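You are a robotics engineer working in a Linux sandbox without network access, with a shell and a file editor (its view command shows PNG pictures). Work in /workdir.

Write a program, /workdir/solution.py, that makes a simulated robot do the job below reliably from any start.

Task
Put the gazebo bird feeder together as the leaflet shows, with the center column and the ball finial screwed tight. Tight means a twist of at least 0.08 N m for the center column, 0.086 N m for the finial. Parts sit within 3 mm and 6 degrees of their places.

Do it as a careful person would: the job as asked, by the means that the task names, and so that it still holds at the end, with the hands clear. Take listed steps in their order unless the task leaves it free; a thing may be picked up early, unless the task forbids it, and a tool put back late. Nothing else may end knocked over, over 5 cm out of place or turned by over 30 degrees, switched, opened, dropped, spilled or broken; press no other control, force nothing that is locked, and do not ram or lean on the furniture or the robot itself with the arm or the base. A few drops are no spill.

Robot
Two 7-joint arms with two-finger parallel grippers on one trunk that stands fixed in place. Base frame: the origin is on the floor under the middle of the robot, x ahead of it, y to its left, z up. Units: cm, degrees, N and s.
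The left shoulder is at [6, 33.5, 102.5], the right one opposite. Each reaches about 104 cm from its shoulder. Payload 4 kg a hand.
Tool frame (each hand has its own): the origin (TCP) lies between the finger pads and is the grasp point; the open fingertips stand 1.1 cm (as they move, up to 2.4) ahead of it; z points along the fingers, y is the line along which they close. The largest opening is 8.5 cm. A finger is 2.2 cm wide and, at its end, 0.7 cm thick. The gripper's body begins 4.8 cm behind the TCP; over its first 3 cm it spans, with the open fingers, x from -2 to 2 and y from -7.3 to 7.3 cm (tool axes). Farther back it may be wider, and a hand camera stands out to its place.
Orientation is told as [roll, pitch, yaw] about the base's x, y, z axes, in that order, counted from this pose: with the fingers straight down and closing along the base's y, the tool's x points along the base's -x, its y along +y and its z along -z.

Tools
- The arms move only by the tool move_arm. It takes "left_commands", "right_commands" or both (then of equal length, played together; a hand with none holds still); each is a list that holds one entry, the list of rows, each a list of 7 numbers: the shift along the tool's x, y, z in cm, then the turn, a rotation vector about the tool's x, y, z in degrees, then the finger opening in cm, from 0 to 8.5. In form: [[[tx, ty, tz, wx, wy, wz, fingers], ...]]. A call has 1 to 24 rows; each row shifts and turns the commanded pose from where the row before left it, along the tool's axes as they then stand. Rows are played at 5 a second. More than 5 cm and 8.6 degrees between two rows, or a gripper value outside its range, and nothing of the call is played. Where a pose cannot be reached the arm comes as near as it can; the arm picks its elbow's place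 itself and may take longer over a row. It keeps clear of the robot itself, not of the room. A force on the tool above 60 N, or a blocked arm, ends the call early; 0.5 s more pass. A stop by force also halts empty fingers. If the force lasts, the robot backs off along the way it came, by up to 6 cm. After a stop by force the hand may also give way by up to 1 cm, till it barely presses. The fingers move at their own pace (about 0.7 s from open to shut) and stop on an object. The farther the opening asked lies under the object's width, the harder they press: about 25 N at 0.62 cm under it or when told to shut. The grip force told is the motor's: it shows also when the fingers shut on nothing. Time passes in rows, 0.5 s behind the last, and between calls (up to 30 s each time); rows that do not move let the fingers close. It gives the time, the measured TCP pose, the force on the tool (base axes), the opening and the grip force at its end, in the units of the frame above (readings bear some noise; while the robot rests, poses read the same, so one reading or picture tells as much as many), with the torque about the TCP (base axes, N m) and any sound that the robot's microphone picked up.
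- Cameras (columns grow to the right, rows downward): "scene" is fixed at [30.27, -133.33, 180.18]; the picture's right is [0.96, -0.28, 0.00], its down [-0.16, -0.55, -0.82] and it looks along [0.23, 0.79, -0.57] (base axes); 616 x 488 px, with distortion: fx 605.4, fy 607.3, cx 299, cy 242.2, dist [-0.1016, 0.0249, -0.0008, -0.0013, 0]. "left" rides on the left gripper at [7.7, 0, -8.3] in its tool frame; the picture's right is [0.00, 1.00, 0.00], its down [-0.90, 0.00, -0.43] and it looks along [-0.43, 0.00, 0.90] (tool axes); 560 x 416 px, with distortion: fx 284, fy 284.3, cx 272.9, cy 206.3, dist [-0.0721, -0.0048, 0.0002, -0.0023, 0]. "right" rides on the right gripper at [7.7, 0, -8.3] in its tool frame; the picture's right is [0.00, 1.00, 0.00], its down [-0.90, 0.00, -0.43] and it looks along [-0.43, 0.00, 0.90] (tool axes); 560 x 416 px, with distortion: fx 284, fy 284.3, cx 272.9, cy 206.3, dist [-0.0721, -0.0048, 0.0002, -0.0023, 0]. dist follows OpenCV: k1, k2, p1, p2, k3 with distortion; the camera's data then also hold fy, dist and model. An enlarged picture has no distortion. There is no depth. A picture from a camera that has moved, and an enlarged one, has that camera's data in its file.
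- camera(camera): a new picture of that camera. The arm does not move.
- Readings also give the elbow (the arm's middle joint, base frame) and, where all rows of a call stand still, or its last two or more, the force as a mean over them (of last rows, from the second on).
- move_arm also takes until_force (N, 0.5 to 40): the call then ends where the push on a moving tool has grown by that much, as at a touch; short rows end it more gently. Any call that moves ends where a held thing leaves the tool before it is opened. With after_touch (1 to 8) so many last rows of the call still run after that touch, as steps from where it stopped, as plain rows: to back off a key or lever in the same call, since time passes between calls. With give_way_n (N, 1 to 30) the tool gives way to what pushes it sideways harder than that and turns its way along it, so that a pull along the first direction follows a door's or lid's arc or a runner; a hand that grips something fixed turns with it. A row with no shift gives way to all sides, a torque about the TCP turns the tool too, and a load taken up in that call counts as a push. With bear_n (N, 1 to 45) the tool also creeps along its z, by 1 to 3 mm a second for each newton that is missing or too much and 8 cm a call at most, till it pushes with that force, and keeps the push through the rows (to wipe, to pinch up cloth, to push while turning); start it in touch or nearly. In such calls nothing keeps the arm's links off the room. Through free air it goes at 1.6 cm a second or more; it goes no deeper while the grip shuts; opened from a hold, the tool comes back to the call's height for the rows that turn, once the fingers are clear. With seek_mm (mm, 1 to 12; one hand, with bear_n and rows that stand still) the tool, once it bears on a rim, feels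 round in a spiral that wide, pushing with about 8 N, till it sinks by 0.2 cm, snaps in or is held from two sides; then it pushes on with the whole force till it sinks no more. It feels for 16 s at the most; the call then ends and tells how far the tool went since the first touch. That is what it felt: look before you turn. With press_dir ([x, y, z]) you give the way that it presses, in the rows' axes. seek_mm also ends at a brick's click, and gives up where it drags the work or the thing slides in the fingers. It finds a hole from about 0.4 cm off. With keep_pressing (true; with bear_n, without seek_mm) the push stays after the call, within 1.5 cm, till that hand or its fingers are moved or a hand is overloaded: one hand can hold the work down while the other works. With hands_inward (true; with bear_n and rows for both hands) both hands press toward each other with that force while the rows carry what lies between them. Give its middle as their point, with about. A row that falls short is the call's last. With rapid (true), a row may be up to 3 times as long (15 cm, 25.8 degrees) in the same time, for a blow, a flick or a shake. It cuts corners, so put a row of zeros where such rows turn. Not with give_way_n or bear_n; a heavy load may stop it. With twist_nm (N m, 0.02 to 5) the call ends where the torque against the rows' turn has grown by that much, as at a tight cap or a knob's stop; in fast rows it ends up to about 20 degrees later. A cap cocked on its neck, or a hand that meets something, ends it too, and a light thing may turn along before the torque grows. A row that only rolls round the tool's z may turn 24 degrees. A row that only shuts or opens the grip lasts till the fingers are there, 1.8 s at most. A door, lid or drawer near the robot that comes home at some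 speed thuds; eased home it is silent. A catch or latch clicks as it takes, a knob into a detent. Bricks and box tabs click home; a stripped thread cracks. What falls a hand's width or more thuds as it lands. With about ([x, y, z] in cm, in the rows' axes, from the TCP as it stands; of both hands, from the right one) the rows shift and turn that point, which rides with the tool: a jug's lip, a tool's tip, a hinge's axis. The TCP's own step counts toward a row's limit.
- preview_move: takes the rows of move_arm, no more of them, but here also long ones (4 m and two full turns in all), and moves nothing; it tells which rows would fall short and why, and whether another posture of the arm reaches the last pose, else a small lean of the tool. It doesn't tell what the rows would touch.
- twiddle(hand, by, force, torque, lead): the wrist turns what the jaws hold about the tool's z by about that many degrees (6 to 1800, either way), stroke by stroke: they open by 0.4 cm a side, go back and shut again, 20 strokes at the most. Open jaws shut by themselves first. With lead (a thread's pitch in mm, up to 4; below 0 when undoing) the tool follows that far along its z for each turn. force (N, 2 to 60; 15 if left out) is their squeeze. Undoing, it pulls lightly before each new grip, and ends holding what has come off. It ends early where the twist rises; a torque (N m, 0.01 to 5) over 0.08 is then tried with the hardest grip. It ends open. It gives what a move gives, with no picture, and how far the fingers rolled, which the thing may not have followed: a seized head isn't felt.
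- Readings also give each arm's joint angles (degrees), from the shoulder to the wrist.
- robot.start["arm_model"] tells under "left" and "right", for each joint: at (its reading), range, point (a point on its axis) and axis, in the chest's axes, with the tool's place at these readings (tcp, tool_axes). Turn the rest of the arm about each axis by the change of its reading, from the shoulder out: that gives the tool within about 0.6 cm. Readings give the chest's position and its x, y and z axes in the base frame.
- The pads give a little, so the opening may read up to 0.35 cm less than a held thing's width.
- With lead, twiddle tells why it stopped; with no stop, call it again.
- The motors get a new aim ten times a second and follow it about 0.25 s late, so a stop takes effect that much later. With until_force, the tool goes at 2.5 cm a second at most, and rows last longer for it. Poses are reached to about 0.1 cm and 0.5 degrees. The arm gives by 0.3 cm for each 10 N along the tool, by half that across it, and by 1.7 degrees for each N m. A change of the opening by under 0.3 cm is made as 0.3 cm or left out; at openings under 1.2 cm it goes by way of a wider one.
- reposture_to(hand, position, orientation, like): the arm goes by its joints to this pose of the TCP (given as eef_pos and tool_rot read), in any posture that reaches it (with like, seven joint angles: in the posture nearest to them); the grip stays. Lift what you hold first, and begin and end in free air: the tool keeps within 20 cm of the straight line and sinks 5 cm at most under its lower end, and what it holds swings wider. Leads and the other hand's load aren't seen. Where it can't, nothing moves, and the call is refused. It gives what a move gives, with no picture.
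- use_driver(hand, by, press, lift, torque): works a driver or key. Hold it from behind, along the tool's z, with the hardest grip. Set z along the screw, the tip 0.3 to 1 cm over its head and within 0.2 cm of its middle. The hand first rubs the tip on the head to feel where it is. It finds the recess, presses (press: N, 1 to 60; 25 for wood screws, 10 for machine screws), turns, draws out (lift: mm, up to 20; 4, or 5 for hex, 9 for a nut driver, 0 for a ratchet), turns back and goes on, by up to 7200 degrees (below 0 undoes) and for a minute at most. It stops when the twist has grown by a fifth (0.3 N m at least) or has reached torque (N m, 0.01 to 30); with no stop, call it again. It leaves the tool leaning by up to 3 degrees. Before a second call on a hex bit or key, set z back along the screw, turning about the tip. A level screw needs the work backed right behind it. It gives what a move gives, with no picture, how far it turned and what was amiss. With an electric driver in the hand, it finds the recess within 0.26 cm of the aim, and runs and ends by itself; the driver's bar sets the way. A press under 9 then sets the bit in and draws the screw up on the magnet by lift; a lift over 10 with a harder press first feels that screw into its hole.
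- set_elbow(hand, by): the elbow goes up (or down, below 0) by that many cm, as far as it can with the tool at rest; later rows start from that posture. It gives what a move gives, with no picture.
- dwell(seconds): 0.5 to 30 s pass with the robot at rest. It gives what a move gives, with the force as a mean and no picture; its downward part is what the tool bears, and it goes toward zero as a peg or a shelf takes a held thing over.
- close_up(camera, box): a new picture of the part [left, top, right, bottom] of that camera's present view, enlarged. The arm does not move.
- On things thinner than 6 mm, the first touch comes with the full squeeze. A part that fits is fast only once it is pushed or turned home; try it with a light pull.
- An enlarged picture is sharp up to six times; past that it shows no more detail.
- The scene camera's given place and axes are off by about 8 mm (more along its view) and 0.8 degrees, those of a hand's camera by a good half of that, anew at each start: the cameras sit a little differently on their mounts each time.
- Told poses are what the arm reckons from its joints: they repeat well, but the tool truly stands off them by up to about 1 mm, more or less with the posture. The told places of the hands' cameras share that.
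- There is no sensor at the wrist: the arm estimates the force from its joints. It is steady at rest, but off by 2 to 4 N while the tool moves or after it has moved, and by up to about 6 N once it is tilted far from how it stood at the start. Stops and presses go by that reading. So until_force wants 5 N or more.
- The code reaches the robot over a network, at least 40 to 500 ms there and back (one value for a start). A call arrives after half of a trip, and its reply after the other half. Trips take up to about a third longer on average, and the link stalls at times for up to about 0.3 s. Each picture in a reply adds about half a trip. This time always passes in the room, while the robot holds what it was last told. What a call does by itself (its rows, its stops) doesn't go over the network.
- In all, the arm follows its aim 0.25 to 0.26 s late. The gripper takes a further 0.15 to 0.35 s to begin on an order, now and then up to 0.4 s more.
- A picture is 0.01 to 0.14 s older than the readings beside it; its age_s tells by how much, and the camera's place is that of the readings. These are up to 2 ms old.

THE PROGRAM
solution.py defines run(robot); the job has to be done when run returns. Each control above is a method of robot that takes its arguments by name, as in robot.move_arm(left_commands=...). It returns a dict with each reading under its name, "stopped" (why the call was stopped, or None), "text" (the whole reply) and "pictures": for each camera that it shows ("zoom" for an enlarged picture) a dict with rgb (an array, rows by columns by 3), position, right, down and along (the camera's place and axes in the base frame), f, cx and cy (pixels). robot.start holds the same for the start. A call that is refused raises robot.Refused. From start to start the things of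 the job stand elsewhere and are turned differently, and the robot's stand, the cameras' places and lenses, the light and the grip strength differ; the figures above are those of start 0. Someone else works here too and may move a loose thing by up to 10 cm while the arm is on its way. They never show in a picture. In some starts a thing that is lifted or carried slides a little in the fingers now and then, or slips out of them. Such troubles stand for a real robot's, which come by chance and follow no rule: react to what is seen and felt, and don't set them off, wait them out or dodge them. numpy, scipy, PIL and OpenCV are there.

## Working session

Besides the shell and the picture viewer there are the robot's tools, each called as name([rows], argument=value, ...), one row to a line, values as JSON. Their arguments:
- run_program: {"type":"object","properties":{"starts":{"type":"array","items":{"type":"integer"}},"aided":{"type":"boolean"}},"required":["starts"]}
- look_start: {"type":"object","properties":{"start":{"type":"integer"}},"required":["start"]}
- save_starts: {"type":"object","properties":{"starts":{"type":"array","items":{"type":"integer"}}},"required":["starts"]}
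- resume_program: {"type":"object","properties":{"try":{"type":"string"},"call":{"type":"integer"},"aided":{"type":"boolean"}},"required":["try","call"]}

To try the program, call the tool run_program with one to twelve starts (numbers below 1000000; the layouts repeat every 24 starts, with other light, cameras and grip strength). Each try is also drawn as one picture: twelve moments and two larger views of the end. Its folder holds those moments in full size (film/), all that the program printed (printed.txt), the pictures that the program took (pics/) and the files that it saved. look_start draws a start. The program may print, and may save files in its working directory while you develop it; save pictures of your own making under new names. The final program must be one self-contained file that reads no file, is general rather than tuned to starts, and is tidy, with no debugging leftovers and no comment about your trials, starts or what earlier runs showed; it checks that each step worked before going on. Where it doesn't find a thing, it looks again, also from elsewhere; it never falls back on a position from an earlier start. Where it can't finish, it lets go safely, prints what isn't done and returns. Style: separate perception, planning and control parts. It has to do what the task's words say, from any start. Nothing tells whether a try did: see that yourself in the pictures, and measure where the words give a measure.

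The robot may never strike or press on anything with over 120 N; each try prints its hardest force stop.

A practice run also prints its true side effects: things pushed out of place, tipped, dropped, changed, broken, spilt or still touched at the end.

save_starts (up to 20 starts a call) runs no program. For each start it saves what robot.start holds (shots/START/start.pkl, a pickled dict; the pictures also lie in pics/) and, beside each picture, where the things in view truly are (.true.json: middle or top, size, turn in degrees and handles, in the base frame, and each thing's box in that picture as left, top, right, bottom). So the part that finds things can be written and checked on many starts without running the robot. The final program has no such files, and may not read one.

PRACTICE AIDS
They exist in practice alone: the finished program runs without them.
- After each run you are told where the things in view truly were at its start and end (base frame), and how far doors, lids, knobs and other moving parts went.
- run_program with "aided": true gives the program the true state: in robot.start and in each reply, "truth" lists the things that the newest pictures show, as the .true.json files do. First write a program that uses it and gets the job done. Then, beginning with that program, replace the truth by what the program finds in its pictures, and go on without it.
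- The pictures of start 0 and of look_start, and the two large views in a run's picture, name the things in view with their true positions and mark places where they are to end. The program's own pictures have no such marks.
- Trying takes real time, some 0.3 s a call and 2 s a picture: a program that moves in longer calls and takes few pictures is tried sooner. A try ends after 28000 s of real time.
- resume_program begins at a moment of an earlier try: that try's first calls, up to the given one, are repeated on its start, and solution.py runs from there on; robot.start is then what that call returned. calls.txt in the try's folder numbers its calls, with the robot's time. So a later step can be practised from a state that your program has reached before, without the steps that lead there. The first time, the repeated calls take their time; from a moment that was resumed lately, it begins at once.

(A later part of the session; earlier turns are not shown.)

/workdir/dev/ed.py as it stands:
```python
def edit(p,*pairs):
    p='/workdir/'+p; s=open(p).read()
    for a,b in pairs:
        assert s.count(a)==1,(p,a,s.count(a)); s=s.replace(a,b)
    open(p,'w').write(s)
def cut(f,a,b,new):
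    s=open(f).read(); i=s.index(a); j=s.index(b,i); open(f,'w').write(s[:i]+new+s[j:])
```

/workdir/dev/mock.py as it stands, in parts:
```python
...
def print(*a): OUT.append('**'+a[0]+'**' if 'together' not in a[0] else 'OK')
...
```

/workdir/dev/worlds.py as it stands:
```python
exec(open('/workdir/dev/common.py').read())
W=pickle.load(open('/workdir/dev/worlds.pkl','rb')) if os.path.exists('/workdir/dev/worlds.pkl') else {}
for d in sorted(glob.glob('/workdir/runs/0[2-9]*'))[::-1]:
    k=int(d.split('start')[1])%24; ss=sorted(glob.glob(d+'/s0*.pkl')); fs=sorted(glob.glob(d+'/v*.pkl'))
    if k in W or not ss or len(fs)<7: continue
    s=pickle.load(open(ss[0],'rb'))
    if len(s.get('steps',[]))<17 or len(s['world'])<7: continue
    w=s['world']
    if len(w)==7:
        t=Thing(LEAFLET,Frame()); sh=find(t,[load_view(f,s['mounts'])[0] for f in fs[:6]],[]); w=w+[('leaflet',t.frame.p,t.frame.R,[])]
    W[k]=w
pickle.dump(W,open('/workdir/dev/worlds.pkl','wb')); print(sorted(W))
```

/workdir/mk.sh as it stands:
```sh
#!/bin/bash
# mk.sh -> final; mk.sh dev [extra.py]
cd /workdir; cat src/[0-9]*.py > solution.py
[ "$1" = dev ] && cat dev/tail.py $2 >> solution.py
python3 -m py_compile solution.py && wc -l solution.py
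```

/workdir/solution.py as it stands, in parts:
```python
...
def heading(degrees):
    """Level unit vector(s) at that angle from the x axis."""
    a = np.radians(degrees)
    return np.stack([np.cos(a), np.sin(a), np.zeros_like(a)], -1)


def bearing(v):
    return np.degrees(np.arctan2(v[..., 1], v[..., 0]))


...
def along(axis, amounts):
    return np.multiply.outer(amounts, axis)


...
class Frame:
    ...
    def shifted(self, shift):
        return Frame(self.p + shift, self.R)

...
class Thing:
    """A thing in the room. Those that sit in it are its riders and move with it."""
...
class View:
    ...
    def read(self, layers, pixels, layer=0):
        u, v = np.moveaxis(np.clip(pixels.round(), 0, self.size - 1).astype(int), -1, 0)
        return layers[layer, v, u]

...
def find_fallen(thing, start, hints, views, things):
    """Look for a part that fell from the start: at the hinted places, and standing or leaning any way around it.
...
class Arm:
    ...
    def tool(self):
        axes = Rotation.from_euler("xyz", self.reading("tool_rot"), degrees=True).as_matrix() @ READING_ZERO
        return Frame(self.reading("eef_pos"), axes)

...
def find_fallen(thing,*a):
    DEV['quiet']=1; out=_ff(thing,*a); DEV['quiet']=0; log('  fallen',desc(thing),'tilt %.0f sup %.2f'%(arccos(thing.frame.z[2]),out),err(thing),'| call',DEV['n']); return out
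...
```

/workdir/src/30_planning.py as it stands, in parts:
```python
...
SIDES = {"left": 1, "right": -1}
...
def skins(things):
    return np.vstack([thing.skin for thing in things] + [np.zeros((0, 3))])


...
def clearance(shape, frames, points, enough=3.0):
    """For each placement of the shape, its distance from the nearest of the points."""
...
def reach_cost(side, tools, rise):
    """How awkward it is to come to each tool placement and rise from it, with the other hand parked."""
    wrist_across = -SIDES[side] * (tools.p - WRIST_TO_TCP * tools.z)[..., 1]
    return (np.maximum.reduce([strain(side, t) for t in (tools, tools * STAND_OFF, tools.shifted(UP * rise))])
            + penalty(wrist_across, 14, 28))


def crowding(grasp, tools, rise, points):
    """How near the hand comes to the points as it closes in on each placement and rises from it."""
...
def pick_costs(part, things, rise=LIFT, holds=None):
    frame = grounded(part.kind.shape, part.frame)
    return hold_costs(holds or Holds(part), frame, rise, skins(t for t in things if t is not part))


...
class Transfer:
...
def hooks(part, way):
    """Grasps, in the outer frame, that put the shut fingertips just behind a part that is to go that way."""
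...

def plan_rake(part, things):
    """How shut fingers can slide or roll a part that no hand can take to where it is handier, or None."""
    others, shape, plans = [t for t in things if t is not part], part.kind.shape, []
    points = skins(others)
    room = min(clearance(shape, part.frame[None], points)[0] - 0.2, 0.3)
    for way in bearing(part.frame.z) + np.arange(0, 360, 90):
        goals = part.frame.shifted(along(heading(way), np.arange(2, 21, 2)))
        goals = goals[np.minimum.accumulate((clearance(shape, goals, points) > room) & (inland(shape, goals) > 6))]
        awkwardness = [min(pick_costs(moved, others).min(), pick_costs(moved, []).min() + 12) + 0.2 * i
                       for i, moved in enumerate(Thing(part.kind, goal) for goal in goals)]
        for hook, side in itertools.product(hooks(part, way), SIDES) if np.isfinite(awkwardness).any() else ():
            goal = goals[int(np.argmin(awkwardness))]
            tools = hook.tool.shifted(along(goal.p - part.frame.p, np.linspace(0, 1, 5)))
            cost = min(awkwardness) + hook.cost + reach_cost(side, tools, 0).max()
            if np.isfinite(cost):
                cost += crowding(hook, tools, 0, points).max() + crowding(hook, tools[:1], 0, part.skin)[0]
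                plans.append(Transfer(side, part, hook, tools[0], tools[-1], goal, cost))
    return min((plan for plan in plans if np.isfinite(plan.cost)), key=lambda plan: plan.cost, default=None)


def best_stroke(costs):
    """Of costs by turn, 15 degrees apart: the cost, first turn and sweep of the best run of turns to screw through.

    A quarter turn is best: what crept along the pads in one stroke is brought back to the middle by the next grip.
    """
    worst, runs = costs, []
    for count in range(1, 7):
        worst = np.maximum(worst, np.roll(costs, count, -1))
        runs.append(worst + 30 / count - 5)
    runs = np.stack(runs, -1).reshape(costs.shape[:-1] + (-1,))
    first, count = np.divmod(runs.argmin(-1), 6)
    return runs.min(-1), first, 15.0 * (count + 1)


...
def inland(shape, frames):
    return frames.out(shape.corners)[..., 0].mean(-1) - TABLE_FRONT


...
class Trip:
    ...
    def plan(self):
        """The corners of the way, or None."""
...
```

```bash
cd /workdir && python3 - <<'EOF'
exec(open('dev/ed.py').read())
cut('src/30_planning.py','def plan_rake(','def best_stroke(costs):','''def handiness(part, things):
    """What it costs to take the part; much more where it lies within reach but hemmed in."""
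    return min(pick_costs(part, things).min(), pick_costs(part, []).min() + 12)


def plan_rake(part, things):
    """How shut fingers can slide or roll a part that no hand can take to where it is handier, or None."""
    others, shape, plans = [t for t in things if t is not part], part.kind.shape, []
    points = skins(others)
    room = min(clearance(shape, part.frame[None], points)[0] - 0.2, 0.3)
    for way in bearing(part.frame.z) + np.arange(0, 360, 90):
        goals = part.frame.shifted(along(heading(way), np.arange(2.5, 21, 2)))
        goals = goals[np.minimum.accumulate((clearance(shape, goals, points) > room) & (inland(shape, goals) > 6))]
        costs = [handiness(Thing(part.kind, goal), others) + 0.2 * i for i, goal in enumerate(goals)]
        for hook, side in itertools.product(hooks(part, way), SIDES) if np.isfinite(costs).any() else ():
            goal = goals[int(np.argmin(costs))]
            tools = hook.tool.shifted(along(goal.p - part.frame.p, np.linspace(0, 1, 5)))
            cost = min(costs) + hook.cost + reach_cost(side, tools, 0).max()
            if np.isfinite(cost):
                cost += crowding(hook, tools, 0, points).max() + crowding(hook, tools[:1], 0, part.skin)[0]
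                plans.append(Transfer(side, part, hook, tools[0], tools[-1], goal, cost))
    return min((plan for plan in plans if np.isfinite(plan.cost)), key=lambda plan: plan.cost, default=None)


''')
edit('src/30_planning.py',('def handiness(','def taking_cost('),('[handiness(','[taking_cost('))
EOF
./mk.sh; awk 'length>120' solution.py; python3 -m pyflakes solution.py 2>&1 | head; python3 - <<'EOF'
import re,ast
s=open('/workdir/solution.py').read(); t=ast.parse(s)
names=[n.name for n in ast.walk(t) if isinstance(n,(ast.FunctionDef,ast.ClassDef))]+[x.id for n in t.body if isinstance(n,ast.Assign) for tt in n.targets for x in ast.walk(tt) if isinstance(x,ast.Name)]
print([n for n in names if len(re.findall(r'\b'+n+r'\b',s))<2 and not n.startswith('__')])
EOF
python3 dev/worlds.py; (timeout 500 python3 dev/mr.py 1012 1014 1015 1016 > /tmp/a.txt 2>&1 & timeout 500 python3 dev/t_roll.py post 5 60 > /tmp/b.txt 2>&1; wait); cut -c1-200 /tmp/a.txt /tmp/b.txt
```

```text
2142 solution.py
python3.13: No module named pyflakes
[]
[0, 1, 2, 3, 4, 5, 6, 7, 8, 9, 10, 11, 12, 13, 14, 15, 16, 17, 18, 19]
1012 [('seed tube', array([85., -2.])), ('finial', array([86.,  8.]))] [68.  4.] [60.  3.]   [aside] fin-l7 bas-l0 col-l0 sw90 tub-l2 rai-r4 rai-l5 rai-r4 rai-r4 rai-r6 rai-l4 rin-r1 roo-l1 fin-r1 sw9
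1014 [('seed tube', array([86.,  5.]))] [72.  4.] [62.  3.]   [aside] fin-l5 bas-l0 col-l0 sw90 tub-l2 rai-r4 rai-l5 rin-r1 roo-l1 fin-r1 sw90 OK 88s
1015 [] [74.  5.] [61.  3.]   [aside] fin-l8 bas-l0 col-l0 sw90 tub-r1 rai-l7 rai-l4 rai-r4 rai-r5 rai-l4 rin-r1 roo-l1 fin-l2 sw90 OK 100s
1016 [] [77. 10.] [63.  9.]   [aside] fin-r6 bas-l0 col-l0 sw90 tub-r1 rai-r4 rin-r1 roo-l1 fin-r1 sw90 OK 84s
  finial aside [ 83.2   1.7 144.3   5.9  65.7   7.    4.7]
 center column [40.5  1.3 54.9  4.7 63.8  4.   1.4]
     seed tube [ 81.8   3.6 254.6  12.6  71.3   6.5   2.9]
       railing [ 80.    2.9 217.6   7.7  63.4   6.3   3.1]
          post [ 38.3   3.9 158.    9.5  60.6   3.5   1.5]
     eave ring [ 53.8   4.  214.1  13.9  69.7   4.2   1.3]
          roof [ 57.8   4.3 242.1  15.7  72.    4.5   1.5]
        finial [ 76.5   3.6 259.7  11.6  66.5   5.    1.9]
LOST False [53. 24. 75.] -97 post rack [0.1] None 0s
rake False [86. 15. 75.] -100 roof [5.4] (array([-18.,   3.,   0.]), np.float64(10.6), 3.2) 2s
LOST False [56. 26. 75.] -122 post rack [0.2] None 1s
LOST False [62. 16. 75.] 88 post rack [0.2] None 2s
rake True [78. 10. 75.] -128 base [3.] (array([-7.,  5.,  0.]), np.float64(6.5), 2.5) 3s
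rake True [67. 12. 75.] 161 base [0.1] (array([-8.,  3.,  0.]), np.float64(12.7), 2.5) 2s
post {'floor': 5, 'direct': 49, 'LOST': 3, 'rake': 3}
```

```bash
cd /workdir && ./mk.sh && tail -4 solution.py && grep -c "dev hooks" solution.py; md5sum solution.py; rm -rf /tmp/src_049; cp -r src /tmp/src_049; df -h /workdir | tail -1; free -m | head -2; pgrep -af "dev/" | head
```

```text
2142 solution.py


def run(robot):
    Job(robot).run()
0
445dc4d0df79171fa54e30d328270fe7  solution.py
/dev/vda        252G  9.9G   72G  13% /
               total        used        free      shared  buff/cache   available
Mem:            3984         374        3457          13         417        3610
450 bash /dev/fd/3
14070 bash /dev/fd/3
14071 bash /dev/fd/3
```

run_program(starts=[20,21,22,23,144,149,157,162])

```text
start 20: the program crashed; ended at 534 s after 230 calls; force stops 0; side effects: feeder finial on the floor; picture: runs/049_start20/film.png
truly, at the start (base frame, cm): feeder base middle [75.1, 4.4, 75.3], turned -93.0 degrees; gazebo post middle [54.3, 28.9, 80.0], turned -86.0 degrees; gazebo post middle [54.5, 24.5, 80.0], turned -86.0 degrees; gazebo post middle [54.8, 20.1, 80.0], turned -86.0 degrees; shingle roof middle [76.9, 31.2, 78.7], turned -102.0 degrees; gazebo post middle [58.5, 29.2, 80.0], turned -86.0 degrees; gazebo post middle [58.7, 24.8, 80.0], turned -86.0 degrees; gazebo post middle [59.0, 20.4, 80.0], turned -86.0 degrees; eave ring middle [71.6, -41.1, 74.7], turned 57.0 degrees; seed tube middle [71.0, -14.6, 78.8], turned -75.0 degrees; gazebo railing middle [53.3, -11.0, 77.3], turned -85.0 degrees; gazebo railing middle [53.8, -17.1, 77.3], turned -85.0 degrees; gazebo railing middle [54.4, -23.3, 77.3], turned -85.0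 degrees; gazebo railing middle [57.7, -10.6, 77.3], turned -85.0 degrees; gazebo railing middle [58.2, -16.7, 77.3], turned -85.0 degrees; gazebo railing middle [58.8, -22.9, 77.3], turned -85.0 degrees
truly, at the end (base frame, cm): feeder base middle [75.1, 4.4, 75.3], turned -93.0 degrees; gazebo post middle [54.3, 28.9, 80.0], turned -86.0 degrees; gazebo post middle [54.5, 24.5, 80.0], turned -86.0 degrees; gazebo post middle [54.8, 20.1, 80.0], turned -86.0 degrees; shingle roof middle [76.9, 31.2, 78.7], turned -102.0 degrees; gazebo post middle [58.5, 29.2, 80.0], turned -86.0 degrees; gazebo post middle [58.7, 24.8, 80.0], turned -86.0 degrees; gazebo post middle [59.0, 20.4, 80.0], turned -86.0 degrees; eave ring middle [71.6, -41.1, 74.7], turned 57.0 degrees; seed tube middle [71.0, -14.6, 78.8], turned -75.0 degrees; gazebo railing middle [53.3, -11.0, 77.3], turned -85.0 degrees; gazebo railing middle [53.8, -17.1, 77.3], turned -85.0 degrees; gazebo railing middle [54.4, -23.3, 77.3], turned -85.0 degrees; gazebo railing middle [57.7, -10.6, 77.3], turned -85.0 degrees; gazebo railing middle [58.2, -16.7, 77.3], turned -85.0 degrees; gazebo railing middle [58.8, -22.9, 77.3], turned -85.0 degrees
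l does not come down onto the table.
Looking again, as the finial does not come down onto the table.
Looking again, as the finial slipped out of the fingers.
solution.py:234: RuntimeWarning: invalid value encountered in sqrt
  points.append(UP * height + radius * (near * unit(sight) + np.sqrt(1 - near ** 2) * outward))
Traceback (most recent call last):
  File "solution.py", line 2142, in run
    Job(robot).run()
    ~~~~~~~~~~~~~~^^
  File "solution.py", line 2133, in run
    self.persist(self.make_room)
    ~~~~~~~~~~~~^^^^^^^^^^^^^^^^
  File "solution.py", line 2108, in persist
    self.recover()
    ~~~~~~~~~~~~^^
  File "solution.py", line 2098, in recover
    self.take_stock(self.look_around(LOOKOUTS[0]))
    ~~~~~~~~~~~~~~~^^^^^^^^^^^^^^^^^^^^^^^^^^^^^^^
  File "solution.py", line 1795, in take_stock
    if not self.find_missing(views) and not self.find_missing(views + self.look_around(LOOKOUTS[1])):
           ~~~~~~~~~~~~~~~~~^^^^^^^
  File "solution.py", line 1823, in find_missing
    share = self.trace(thing, last_seen, views)
  File "solution.py", line 1838, in trace
    return find_fallen(part, start, hints, self.look_closely(part) + overviews, self.things)
  File "solution.py", line 797, in find_fallen
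    landings = [tumble(kind, start, *spread, leftovers, things) for spread in ((1.5, 5), (2, 25), (4, 120), (10, 120))]
                ~~~~~~^^^^^^^^^^^^^^^^^^^^^^^^^^^^^^^^^^^^^^^^^
  File "solution.py", line 777, in tumble
    best = frames[np.argsort(-likeness(kind, frames, start, views, things, 0.08 + 0.3 * spread))[:int(kept)]]
                              ~~~~~~~~^^^^^^^^^^^^^^^^^^^^^^^^^^^^^^^^^^^^^^^^^^^^^^^^^^^^^^^^^
  File "solution.py", line 766, in likeness
    return colour + 2.5 * edge_score(kind, frames, views, slack) - (way / 25) ** 2 + frames.z @ start.z / 10
                          ~~~~~~~~~~^^^^^^^^^^^^^^^^^^^^^^^^^^^^
  File "solution.py", line 712, in edge_score
    total = total + view.edginess(points, tangents, slack).mean(1)
                    ~~~~~~~~~~~~~^^^^^^^^^^^^^^^^^^^^^^^^^
  File "solution.py", line 493, in edginess
    layers = self.edge_map(int(min(slack / np.median(scale), 20)))
                           ~~~^^^^^^^^^^^^^^^^^^^^^^^^^^^^^^^^^^^
ValueError: cannot convert float NaN to integer

start 21: the program ran to its end; ended at 1966 s after 1016 calls; force stops 0; side effects: none; picture: runs/049_start21/film.png
truly, at the start (base frame, cm): feeder base middle [68.8, 9.7, 75.3], turned -93.0 degrees; gazebo post middle [59.1, 36.7, 80.0], turned -116.0 degrees; gazebo post middle [57.2, 32.7, 80.0], turned -116.0 degrees; gazebo post middle [55.3, 28.7, 80.0], turned -116.0 degrees; shingle roof middle [81.6, 39.6, 78.7], turned 84.0 degrees; gazebo post middle [62.9, 34.8, 80.0], turned -116.0 degrees; gazebo post middle [61.0, 30.9, 80.0], turned -116.0 degrees; gazebo post middle [59.1, 26.9, 80.0], turned -116.0 degrees; eave ring middle [79.1, -28.7, 74.7], turned -159.0 degrees; seed tube middle [88.2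, 11.7, 78.8], turned -156.0 degrees; gazebo railing middle [57.1, -12.2, 77.3], turned -98.0 degrees; gazebo railing middle [56.3, -18.3, 77.3], turned -98.0 degrees; gazebo railing middle [55.4, -24.4, 77.3], turned -98.0 degrees; gazebo railing middle [61.4, -12.7, 77.3], turned -98.0 degrees; gazebo railing middle [60.6, -18.9, 77.3], turned -98.0 degrees; gazebo railing middle [59.8, -25.0, 77.3], turned -98.0 degrees
truly, at the end (base frame, cm): feeder base middle [64.4, 8.3, 75.3], turned 121.0 degrees; gazebo post middle [60.9, 2.0, 80.6], turned 151.0 degrees; gazebo post middle [71.6, 8.4, 80.6], turned -179.0 degrees; gazebo post middle [68.1, 2.2, 80.6], turned 154.0 degrees; shingle roof middle [64.3, 8.3, 90.1], turned 1.0 degrees; gazebo post middle [60.7, 14.6, 80.6], turned -149.0 degrees; gazebo post middle [57.2, 8.2, 80.6], turned 165.0 degrees; gazebo post middle [67.9, 14.6, 80.6], turned 151.0 degrees; eave ring middle [64.4, 8.4, 85.5], turned -180.0 degrees; seed tube middle [64.3, 8.3, 80.0], turned -101.0 degrees; gazebo railing middle [69.9, 5.3, 77.9], turned -119.0 degrees; gazebo railing middle [64.5, 2.1, 77.9], turned -179.0 degrees; gazebo railing middle [59.0, 5.1, 77.9], turned 121.0 degrees; gazebo railing middle [64.2, 14.6, 77.9], turned -179.0 degrees; gazebo railing middle [69.7, 11.6, 77.9], turned 121.0 degrees; gazebo railing middle [58.9, 11.4, 77.9], turned -119.0 degrees
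Looking again, as the seed tube slipped out of the fingers.
The bird feeder is put together.

start 22: the program ran to its end; ended at 2240 s after 1085 calls; force stops 0; side effects: none; picture: runs/049_start22/film.png
truly, at the start (base frame, cm): feeder base middle [65.9, 6.5, 75.3], turned -5.0 degrees; gazebo post middle [55.6, 30.2, 80.0], turned -70.0 degrees; gazebo post middle [57.1, 26.0, 80.0], turned -70.0 degrees; gazebo post middle [58.6, 21.9, 80.0], turned -70.0 degrees; shingle roof middle [81.5, 38.0, 78.7], turned -119.0 degrees; gazebo post middle [59.6, 31.6, 80.0], turned -70.0 degrees; gazebo post middle [61.1, 27.4, 80.0], turned -70.0 degrees; gazebo post middle [62.5, 23.3, 80.0], turned -70.0 degrees; eave ring middle [79.6, -32.7, 74.7], turned -131.0 degrees; seed tube middle [70.5, -9.6, 78.8], turned 28.0 degrees; gazebo railing middle [54.3, -13.0, 77.3], turned -95.0 degrees; gazebo railing middle [53.8, -19.2, 77.3], turned -95.0 degrees; gazebo railing middle [53.3, -25.4, 77.3], turned -95.0 degrees; gazebo railing middle [58.7, -13.4, 77.3], turned -95.0 degrees; gazebo railing middle [58.2, -19.6, 77.3], turned -95.0 degrees; gazebo railing middle [57.7, -25.8, 77.3], turned -95.0 degrees
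truly, at the end (base frame, cm): feeder base middle [64.6, 2.5, 75.3], turned 163.0 degrees; gazebo post middle [71.5, 0.3, 80.6], turned 163.0 degrees; gazebo post middle [69.9, 7.4, 80.6], turned -137.0 degrees; gazebo post middle [59.3, -2.4, 80.6], turned 179.0 degrees; shingle roof middle [64.5, 2.5, 90.1], turned 103.0 degrees; gazebo post middle [57.7, 4.6, 80.6], turned -92.0 degrees; gazebo post middle [66.2, -4.6, 80.6], turned 178.0 degrees; gazebo post middle [63.0, 9.5, 80.6], turned -167.0 degrees; eave ring middle [64.5, 2.5, 85.5], turned 162.0 degrees; seed tube middle [64.5, 2.4, 80.0], turned -79.0 degrees; gazebo railing middle [70.7, 3.9, 77.9], turned -77.0 degrees; gazebo railing middle [62.8, -3.6, 77.9], turned 163.0 degrees; gazebo railing middle [60.3, 7.0, 77.9], turned 43.0 degrees; gazebo railing middle [66.4, 8.4, 77.9], turned 163.0 degrees; gazebo railing middle [58.5, 1.0, 77.9], turned -77.0 degrees; gazebo railing middle [68.9, -2.1, 77.9], turned -137.0 degrees
Looking again, as no hand can bring the finial to its seat.
The bird feeder is put together.

start 23: the program ran to its end; ended at 1877 s after 920 calls; force stops 0; side effects: none; picture: runs/049_start23/film.png
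truly, at the start (base frame, cm): feeder base middle [76.1, 11.7, 75.3], turned 120.0 degrees; gazebo post middle [53.1, 29.2, 80.0], turned -80.0 degrees; gazebo post middle [53.9, 24.9, 80.0], turned -80.0 degrees; gazebo post middle [54.7, 20.6, 80.0], turned -80.0 degrees; shingle roof middle [77.1, 37.2, 78.7], turned 172.0 degrees; gazebo post middle [57.3, 30.0, 80.0], turned -80.0 degrees; gazebo post middle [58.0, 25.6, 80.0], turned -80.0 degrees; gazebo post middle [58.8, 21.3, 80.0], turned -80.0 degrees; eave ring middle [76.7, -31.4, 74.7], turned -106.0 degrees; seed tube middle [71.7, -10.0, 78.8], turned 91.0 degrees; gazebo railing middle [57.6, -11.5, 77.3], turned -90.0 degrees; gazebo railing middle [57.6, -17.7, 77.3], turned -90.0 degrees; gazebo railing middle [57.6, -23.9, 77.3], turned -90.0 degrees; gazebo railing middle [62.0, -11.5, 77.3], turned -90.0 degrees; gazebo railing middle [62.0, -17.7, 77.3], turned -90.0 degrees; gazebo railing middle [62.0, -23.9, 77.3], turned -90.0 degrees
truly, at the end (base frame, cm): feeder base middle [64.0, 2.3, 75.3], turned 39.0 degrees; gazebo post middle [62.9, 9.3, 80.6], turned -5.0 degrees; gazebo post middle [58.4, -2.3, 80.6], turned -6.0 degrees; gazebo post middle [69.6, 6.8, 80.6], turned -36.0 degrees; shingle roof middle [64.1, 2.2, 90.1], turned -141.0 degrees; gazebo post middle [57.3, 4.8, 80.6], turned 9.0 degrees; gazebo post middle [65.2, -4.9, 80.6], turned -6.0 degrees; gazebo post middle [70.8, -0.3, 80.6], turned -51.0 degrees; eave ring middle [64.0, 2.2, 85.5], turned -21.0 degrees; seed tube middle [64.0, 2.3, 80.0], turned 72.0 degrees; gazebo railing middle [57.9, 1.2, 77.9], turned 99.0 degrees; gazebo railing middle [70.2, 3.3, 77.9], turned 99.0 degrees; gazebo railing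 middle [60.0, 7.1, 77.9], turned -141.0 degrees; gazebo railing middle [66.2, 8.1, 77.9], turned -21.0 degrees; gazebo railing middle [61.9, -3.6, 77.9], turned -21.0 degrees; gazebo railing middle [68.0, -2.6, 77.9], turned -140.0 degrees
Looking again, as the right hand has no clear way.
The bird feeder is put together.

start 144: the program ran to its end; ended at 1919 s after 986 calls; force stops 0; side effects: none; picture: runs/049_start144/film.png
truly, at the start (base frame, cm): feeder base middle [74.7, -1.3, 75.3], turned 176.0 degrees; gazebo post middle [54.4, 23.5, 80.0], turned -98.0 degrees; gazebo post middle [53.8, 19.1, 80.0], turned -98.0 degrees; gazebo post middle [53.2, 14.7, 80.0], turned -98.0 degrees; shingle roof middle [73.4, 36.1, 78.7], turned -88.0 degrees; gazebo post middle [58.6, 22.9, 80.0], turned -98.0 degrees; gazebo post middle [58.0, 18.5, 80.0], turned -98.0 degrees; gazebo post middle [57.4, 14.2, 80.0], turned -98.0 degrees; eave ring middle [76.8, -27.2, 74.7], turned 37.0 degrees; seed tube middle [74.1, 13.5, 78.8], turned 118.0 degrees; gazebo railing middle [55.1, -10.7, 77.3], turned -86.0 degrees; gazebo railing middle [55.5, -16.9, 77.3], turned -86.0 degrees; gazebo railing middle [55.9, -23.1, 77.3], turned -86.0 degrees; gazebo railing middle [59.5, -10.4, 77.3], turned -86.0 degrees; gazebo railing middle [59.9, -16.6, 77.3], turned -86.0 degrees; gazebo railing middle [60.3, -22.8, 77.3], turned -86.0 degrees
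truly, at the end (base frame, cm): feeder base middle [68.2, 1.8, 75.3], turned 41.0 degrees; gazebo post middle [66.8, 8.9, 80.6], turned -19.0 degrees; gazebo post middle [75.0, -0.6, 80.6], turned -94.0 degrees; gazebo post middle [69.6, -5.3, 80.6], turned -64.0 degrees; shingle roof middle [68.3, 1.7, 90.1], turned -79.0 degrees; gazebo post middle [62.8, -3.0, 80.6], turned -49.0 degrees; gazebo post middle [61.4, 4.1, 80.6], turned -105.0 degrees; gazebo post middle [73.7, 6.5, 80.6], turned -80.0 degrees; eave ring middle [68.3, 1.7, 85.5], turned -19.0 degrees; seed tube middle [68.2, 1.7, 80.0], turned 155.0 degrees; gazebo railing middle [74.3, 3.0, 77.9], turned -79.0 degrees; gazebo railing middle [72.4, -2.9, 77.9], turned 41.0 degrees; gazebo railing middle [70.2, 7.7, 77.9], turned -19.0 degrees; gazebo railing middle [66.2, -4.2, 77.9], turned -19.0 degrees; gazebo railing middle [62.1, 0.5, 77.9], turned -79.0 degrees; gazebo railing middle [64.1, 6.5, 77.9], turned -139.0 degrees
Looking again, as the left hand's fingers met something.
The bird feeder is put together.

start 149: the program ran to its end; ended at 1872 s after 893 calls; force stops 0; side effects: none; picture: runs/049_start149/film.png
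truly, at the start (base frame, cm): feeder base middle [71.6, 5.1, 75.3], turned -1.0 degrees; gazebo post middle [53.6, 31.3, 80.0], turned -79.0 degrees; gazebo post middle [54.4, 27.0, 80.0], turned -79.0 degrees; gazebo post middle [55.2, 22.7, 80.0], turned -79.0 degrees; shingle roof middle [84.6, 35.6, 78.7], turned -50.0 degrees; gazebo post middle [57.7, 32.1, 80.0], turned -79.0 degrees; gazebo post middle [58.5, 27.8, 80.0], turned -79.0 degrees; gazebo post middle [59.4, 23.5, 80.0], turned -79.0 degrees; eave ring middle [73.8, -31.3, 74.7], turned 93.0 degrees; seed tube middle [77.6, -15.4, 78.8], turned -160.0 degrees; gazebo railing middle [53.1, -13.8, 77.3], turned -76.0 degrees; gazebo railing middle [54.5, -19.8, 77.3], turned -76.0 degrees; gazebo railing middle [56.0, -25.8, 77.3], turned -76.0 degrees; gazebo railing middle [57.3, -12.8, 77.3], turned -76.0 degrees; gazebo railing middle [58.8, -18.8, 77.3], turned -76.0 degrees; gazebo railing middle [60.3, -24.8, 77.3], turned -76.0 degrees
truly, at the end (base frame, cm): feeder base middle [61.6, 2.6, 75.3], turned 42.0 degrees; gazebo post middle [56.2, -2.3, 80.6], turned 132.0 degrees; gazebo post middle [67.0, 7.4, 80.6], turned 87.0 degrees; gazebo post middle [54.7, 4.7, 80.6], turned 72.0 degrees; shingle roof middle [61.6, 2.6, 90.1], turned 102.0 degrees; gazebo post middle [68.4, 0.3, 80.6], turned 87.0 degrees; gazebo post middle [63.1, -4.5, 80.6], turned 102.0 degrees; gazebo post middle [60.1, 9.6, 80.6], turned 56.0 degrees; eave ring middle [61.5, 2.5, 85.5], turned -78.0 degrees; seed tube middle [61.6, 2.5, 80.0], turned 19.0 degrees; gazebo railing middle [65.8, -2.1, 77.9], turned -138.0 degrees; gazebo railing middle [63.5, 8.5, 77.9], turned 162.0 degrees; gazebo railing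 middle [67.7, 3.9, 77.9], turned 102.0 degrees; gazebo railing middle [55.5, 1.2, 77.9], turned 102.0 degrees; gazebo railing middle [59.7, -3.4, 77.9], turned 162.0 degrees; gazebo railing middle [57.4, 7.1, 77.9], turned 42.0 degrees
The bird feeder is put together.

start 157: the program ran to its end; ended at 2066 s after 924 calls; force stops 0; side effects: none; picture: runs/049_start157/film.png
truly, at the start (base frame, cm): feeder base middle [70.3, 3.8, 75.3], turned -173.0 degrees; gazebo post middle [56.0, 30.8, 80.0], turned -86.0 degrees; gazebo post middle [56.2, 26.4, 80.0], turned -86.0 degrees; gazebo post middle [56.5, 22.0, 80.0], turned -86.0 degrees; shingle roof middle [78.1, 28.3, 78.7], turned -84.0 degrees; gazebo post middle [60.2, 31.0, 80.0], turned -86.0 degrees; gazebo post middle [60.4, 26.6, 80.0], turned -86.0 degrees; gazebo post middle [60.7, 22.2, 80.0], turned -86.0 degrees; eave ring middle [96.3, -26.6, 74.7], turned 60.0 degrees; seed tube middle [78.9, -15.5, 78.8], turned 141.0 degrees; gazebo railing middle [52.7, -15.7, 77.3], turned -81.0 degrees; gazebo railing middle [53.6, -21.9, 77.3], turned -81.0 degrees; gazebo railing middle [54.6, -28.0, 77.3], turned -81.0 degrees; gazebo railing middle [57.0, -15.1, 77.3], turned -81.0 degrees; gazebo railing middle [58.0, -21.2, 77.3], turned -81.0 degrees; gazebo railing middle [58.9, -27.3, 77.3], turned -81.0 degrees
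truly, at the end (base frame, cm): feeder base middle [61.8, 1.3, 75.3], turned -72.0 degrees; gazebo post middle [57.0, -4.1, 80.6], turned 60.0 degrees; gazebo post middle [68.9, -0.3, 80.6], turned 48.0 degrees; gazebo post middle [59.7, 8.2, 80.6], turned 45.0 degrees; shingle roof middle [61.9, 1.3, 90.1], turned 48.0 degrees; gazebo post middle [66.7, 6.6, 80.6], turned 5.0 degrees; gazebo post middle [54.8, 2.8, 80.6], turned 63.0 degrees; gazebo post middle [64.0, -5.6, 80.6], turned 51.0 degrees; eave ring middle [61.8, 1.3, 85.5], turned 168.0 degrees; seed tube middle [61.8, 1.3, 80.0], turned -53.0 degrees; gazebo railing middle [60.6, -4.9, 77.9], turned 168.0 degrees; gazebo railing middle [67.8, 3.2, 77.9], turned 108.0 degrees; gazebo railing middle [57.2, 5.4, 77.9], turned 48.0 degrees; gazebo railing middle [63.1, 7.4, 77.9], turned 168.0 degrees; gazebo railing middle [66.5, -2.9, 77.9], turned 48.0 degrees; gazebo railing middle [55.9, -0.7, 77.9], turned -72.0 degrees
Looking again, as the seed tube is not where it was.
The bird feeder is put together.

start 162: the program ran to its end; ended at 1868 s after 938 calls; force stops 0; side effects: none; picture: runs/049_start162/film.png
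truly, at the start (base frame, cm): feeder base middle [74.4, 14.5, 75.3], turned -74.0 degrees; gazebo post middle [54.0, 40.5, 80.0], turned -89.0 degrees; gazebo post middle [54.1, 36.1, 80.0], turned -89.0 degrees; gazebo post middle [54.2, 31.7, 80.0], turned -89.0 degrees; shingle roof middle [74.8, 47.4, 78.7], turned 105.0 degrees; gazebo post middle [58.2, 40.5, 80.0], turned -89.0 degrees; gazebo post middle [58.3, 36.1, 80.0], turned -89.0 degrees; gazebo post middle [58.4, 31.7, 80.0], turned -89.0 degrees; eave ring middle [82.0, -28.8, 74.7], turned 175.0 degrees; seed tube middle [68.8, -4.4, 78.8], turned 167.0 degrees; gazebo railing middle [55.0, -2.3, 77.3], turned -90.0 degrees; gazebo railing middle [55.0, -8.5, 77.3], turned -90.0 degrees; gazebo railing middle [55.0, -14.7, 77.3], turned -90.0 degrees; gazebo railing middle [59.4, -2.3, 77.3], turned -90.0 degrees; gazebo railing middle [59.4, -8.5, 77.3], turned -90.0 degrees; gazebo railing middle [59.4, -14.7, 77.3], turned -90.0 degrees
truly, at the end (base frame, cm): feeder base middle [64.6, 12.2, 75.3], turned 160.0 degrees; gazebo post middle [65.7, 5.1, 80.6], turned 40.0 degrees; gazebo post middle [59.0, 7.6, 80.6], turned 39.0 degrees; gazebo post middle [63.4, 19.3, 80.6], turned 24.0 degrees; shingle roof middle [64.6, 12.2, 90.1], turned -139.0 degrees; gazebo post middle [70.1, 16.8, 80.6], turned 40.0 degrees; gazebo post middle [71.3, 9.6, 80.6], turned 39.0 degrees; gazebo post middle [57.8, 14.7, 80.6], turned 39.0 degrees; eave ring middle [64.5, 12.2, 85.5], turned -21.0 degrees; seed tube middle [64.6, 12.2, 80.0], turned -120.0 degrees; gazebo railing middle [58.4, 11.1, 77.9], turned 100.0 degrees; gazebo railing middle [66.7, 18.1, 77.9], turned 160.0 degrees; gazebo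 railing middle [62.4, 6.3, 77.9], turned 160.0 degrees; gazebo railing middle [68.6, 7.4, 77.9], turned 40.0 degrees; gazebo railing middle [70.7, 13.3, 77.9], turned -80.0 degrees; gazebo railing middle [60.5, 17.0, 77.9], turned 40.0 degrees
The bird feeder is put together.
```

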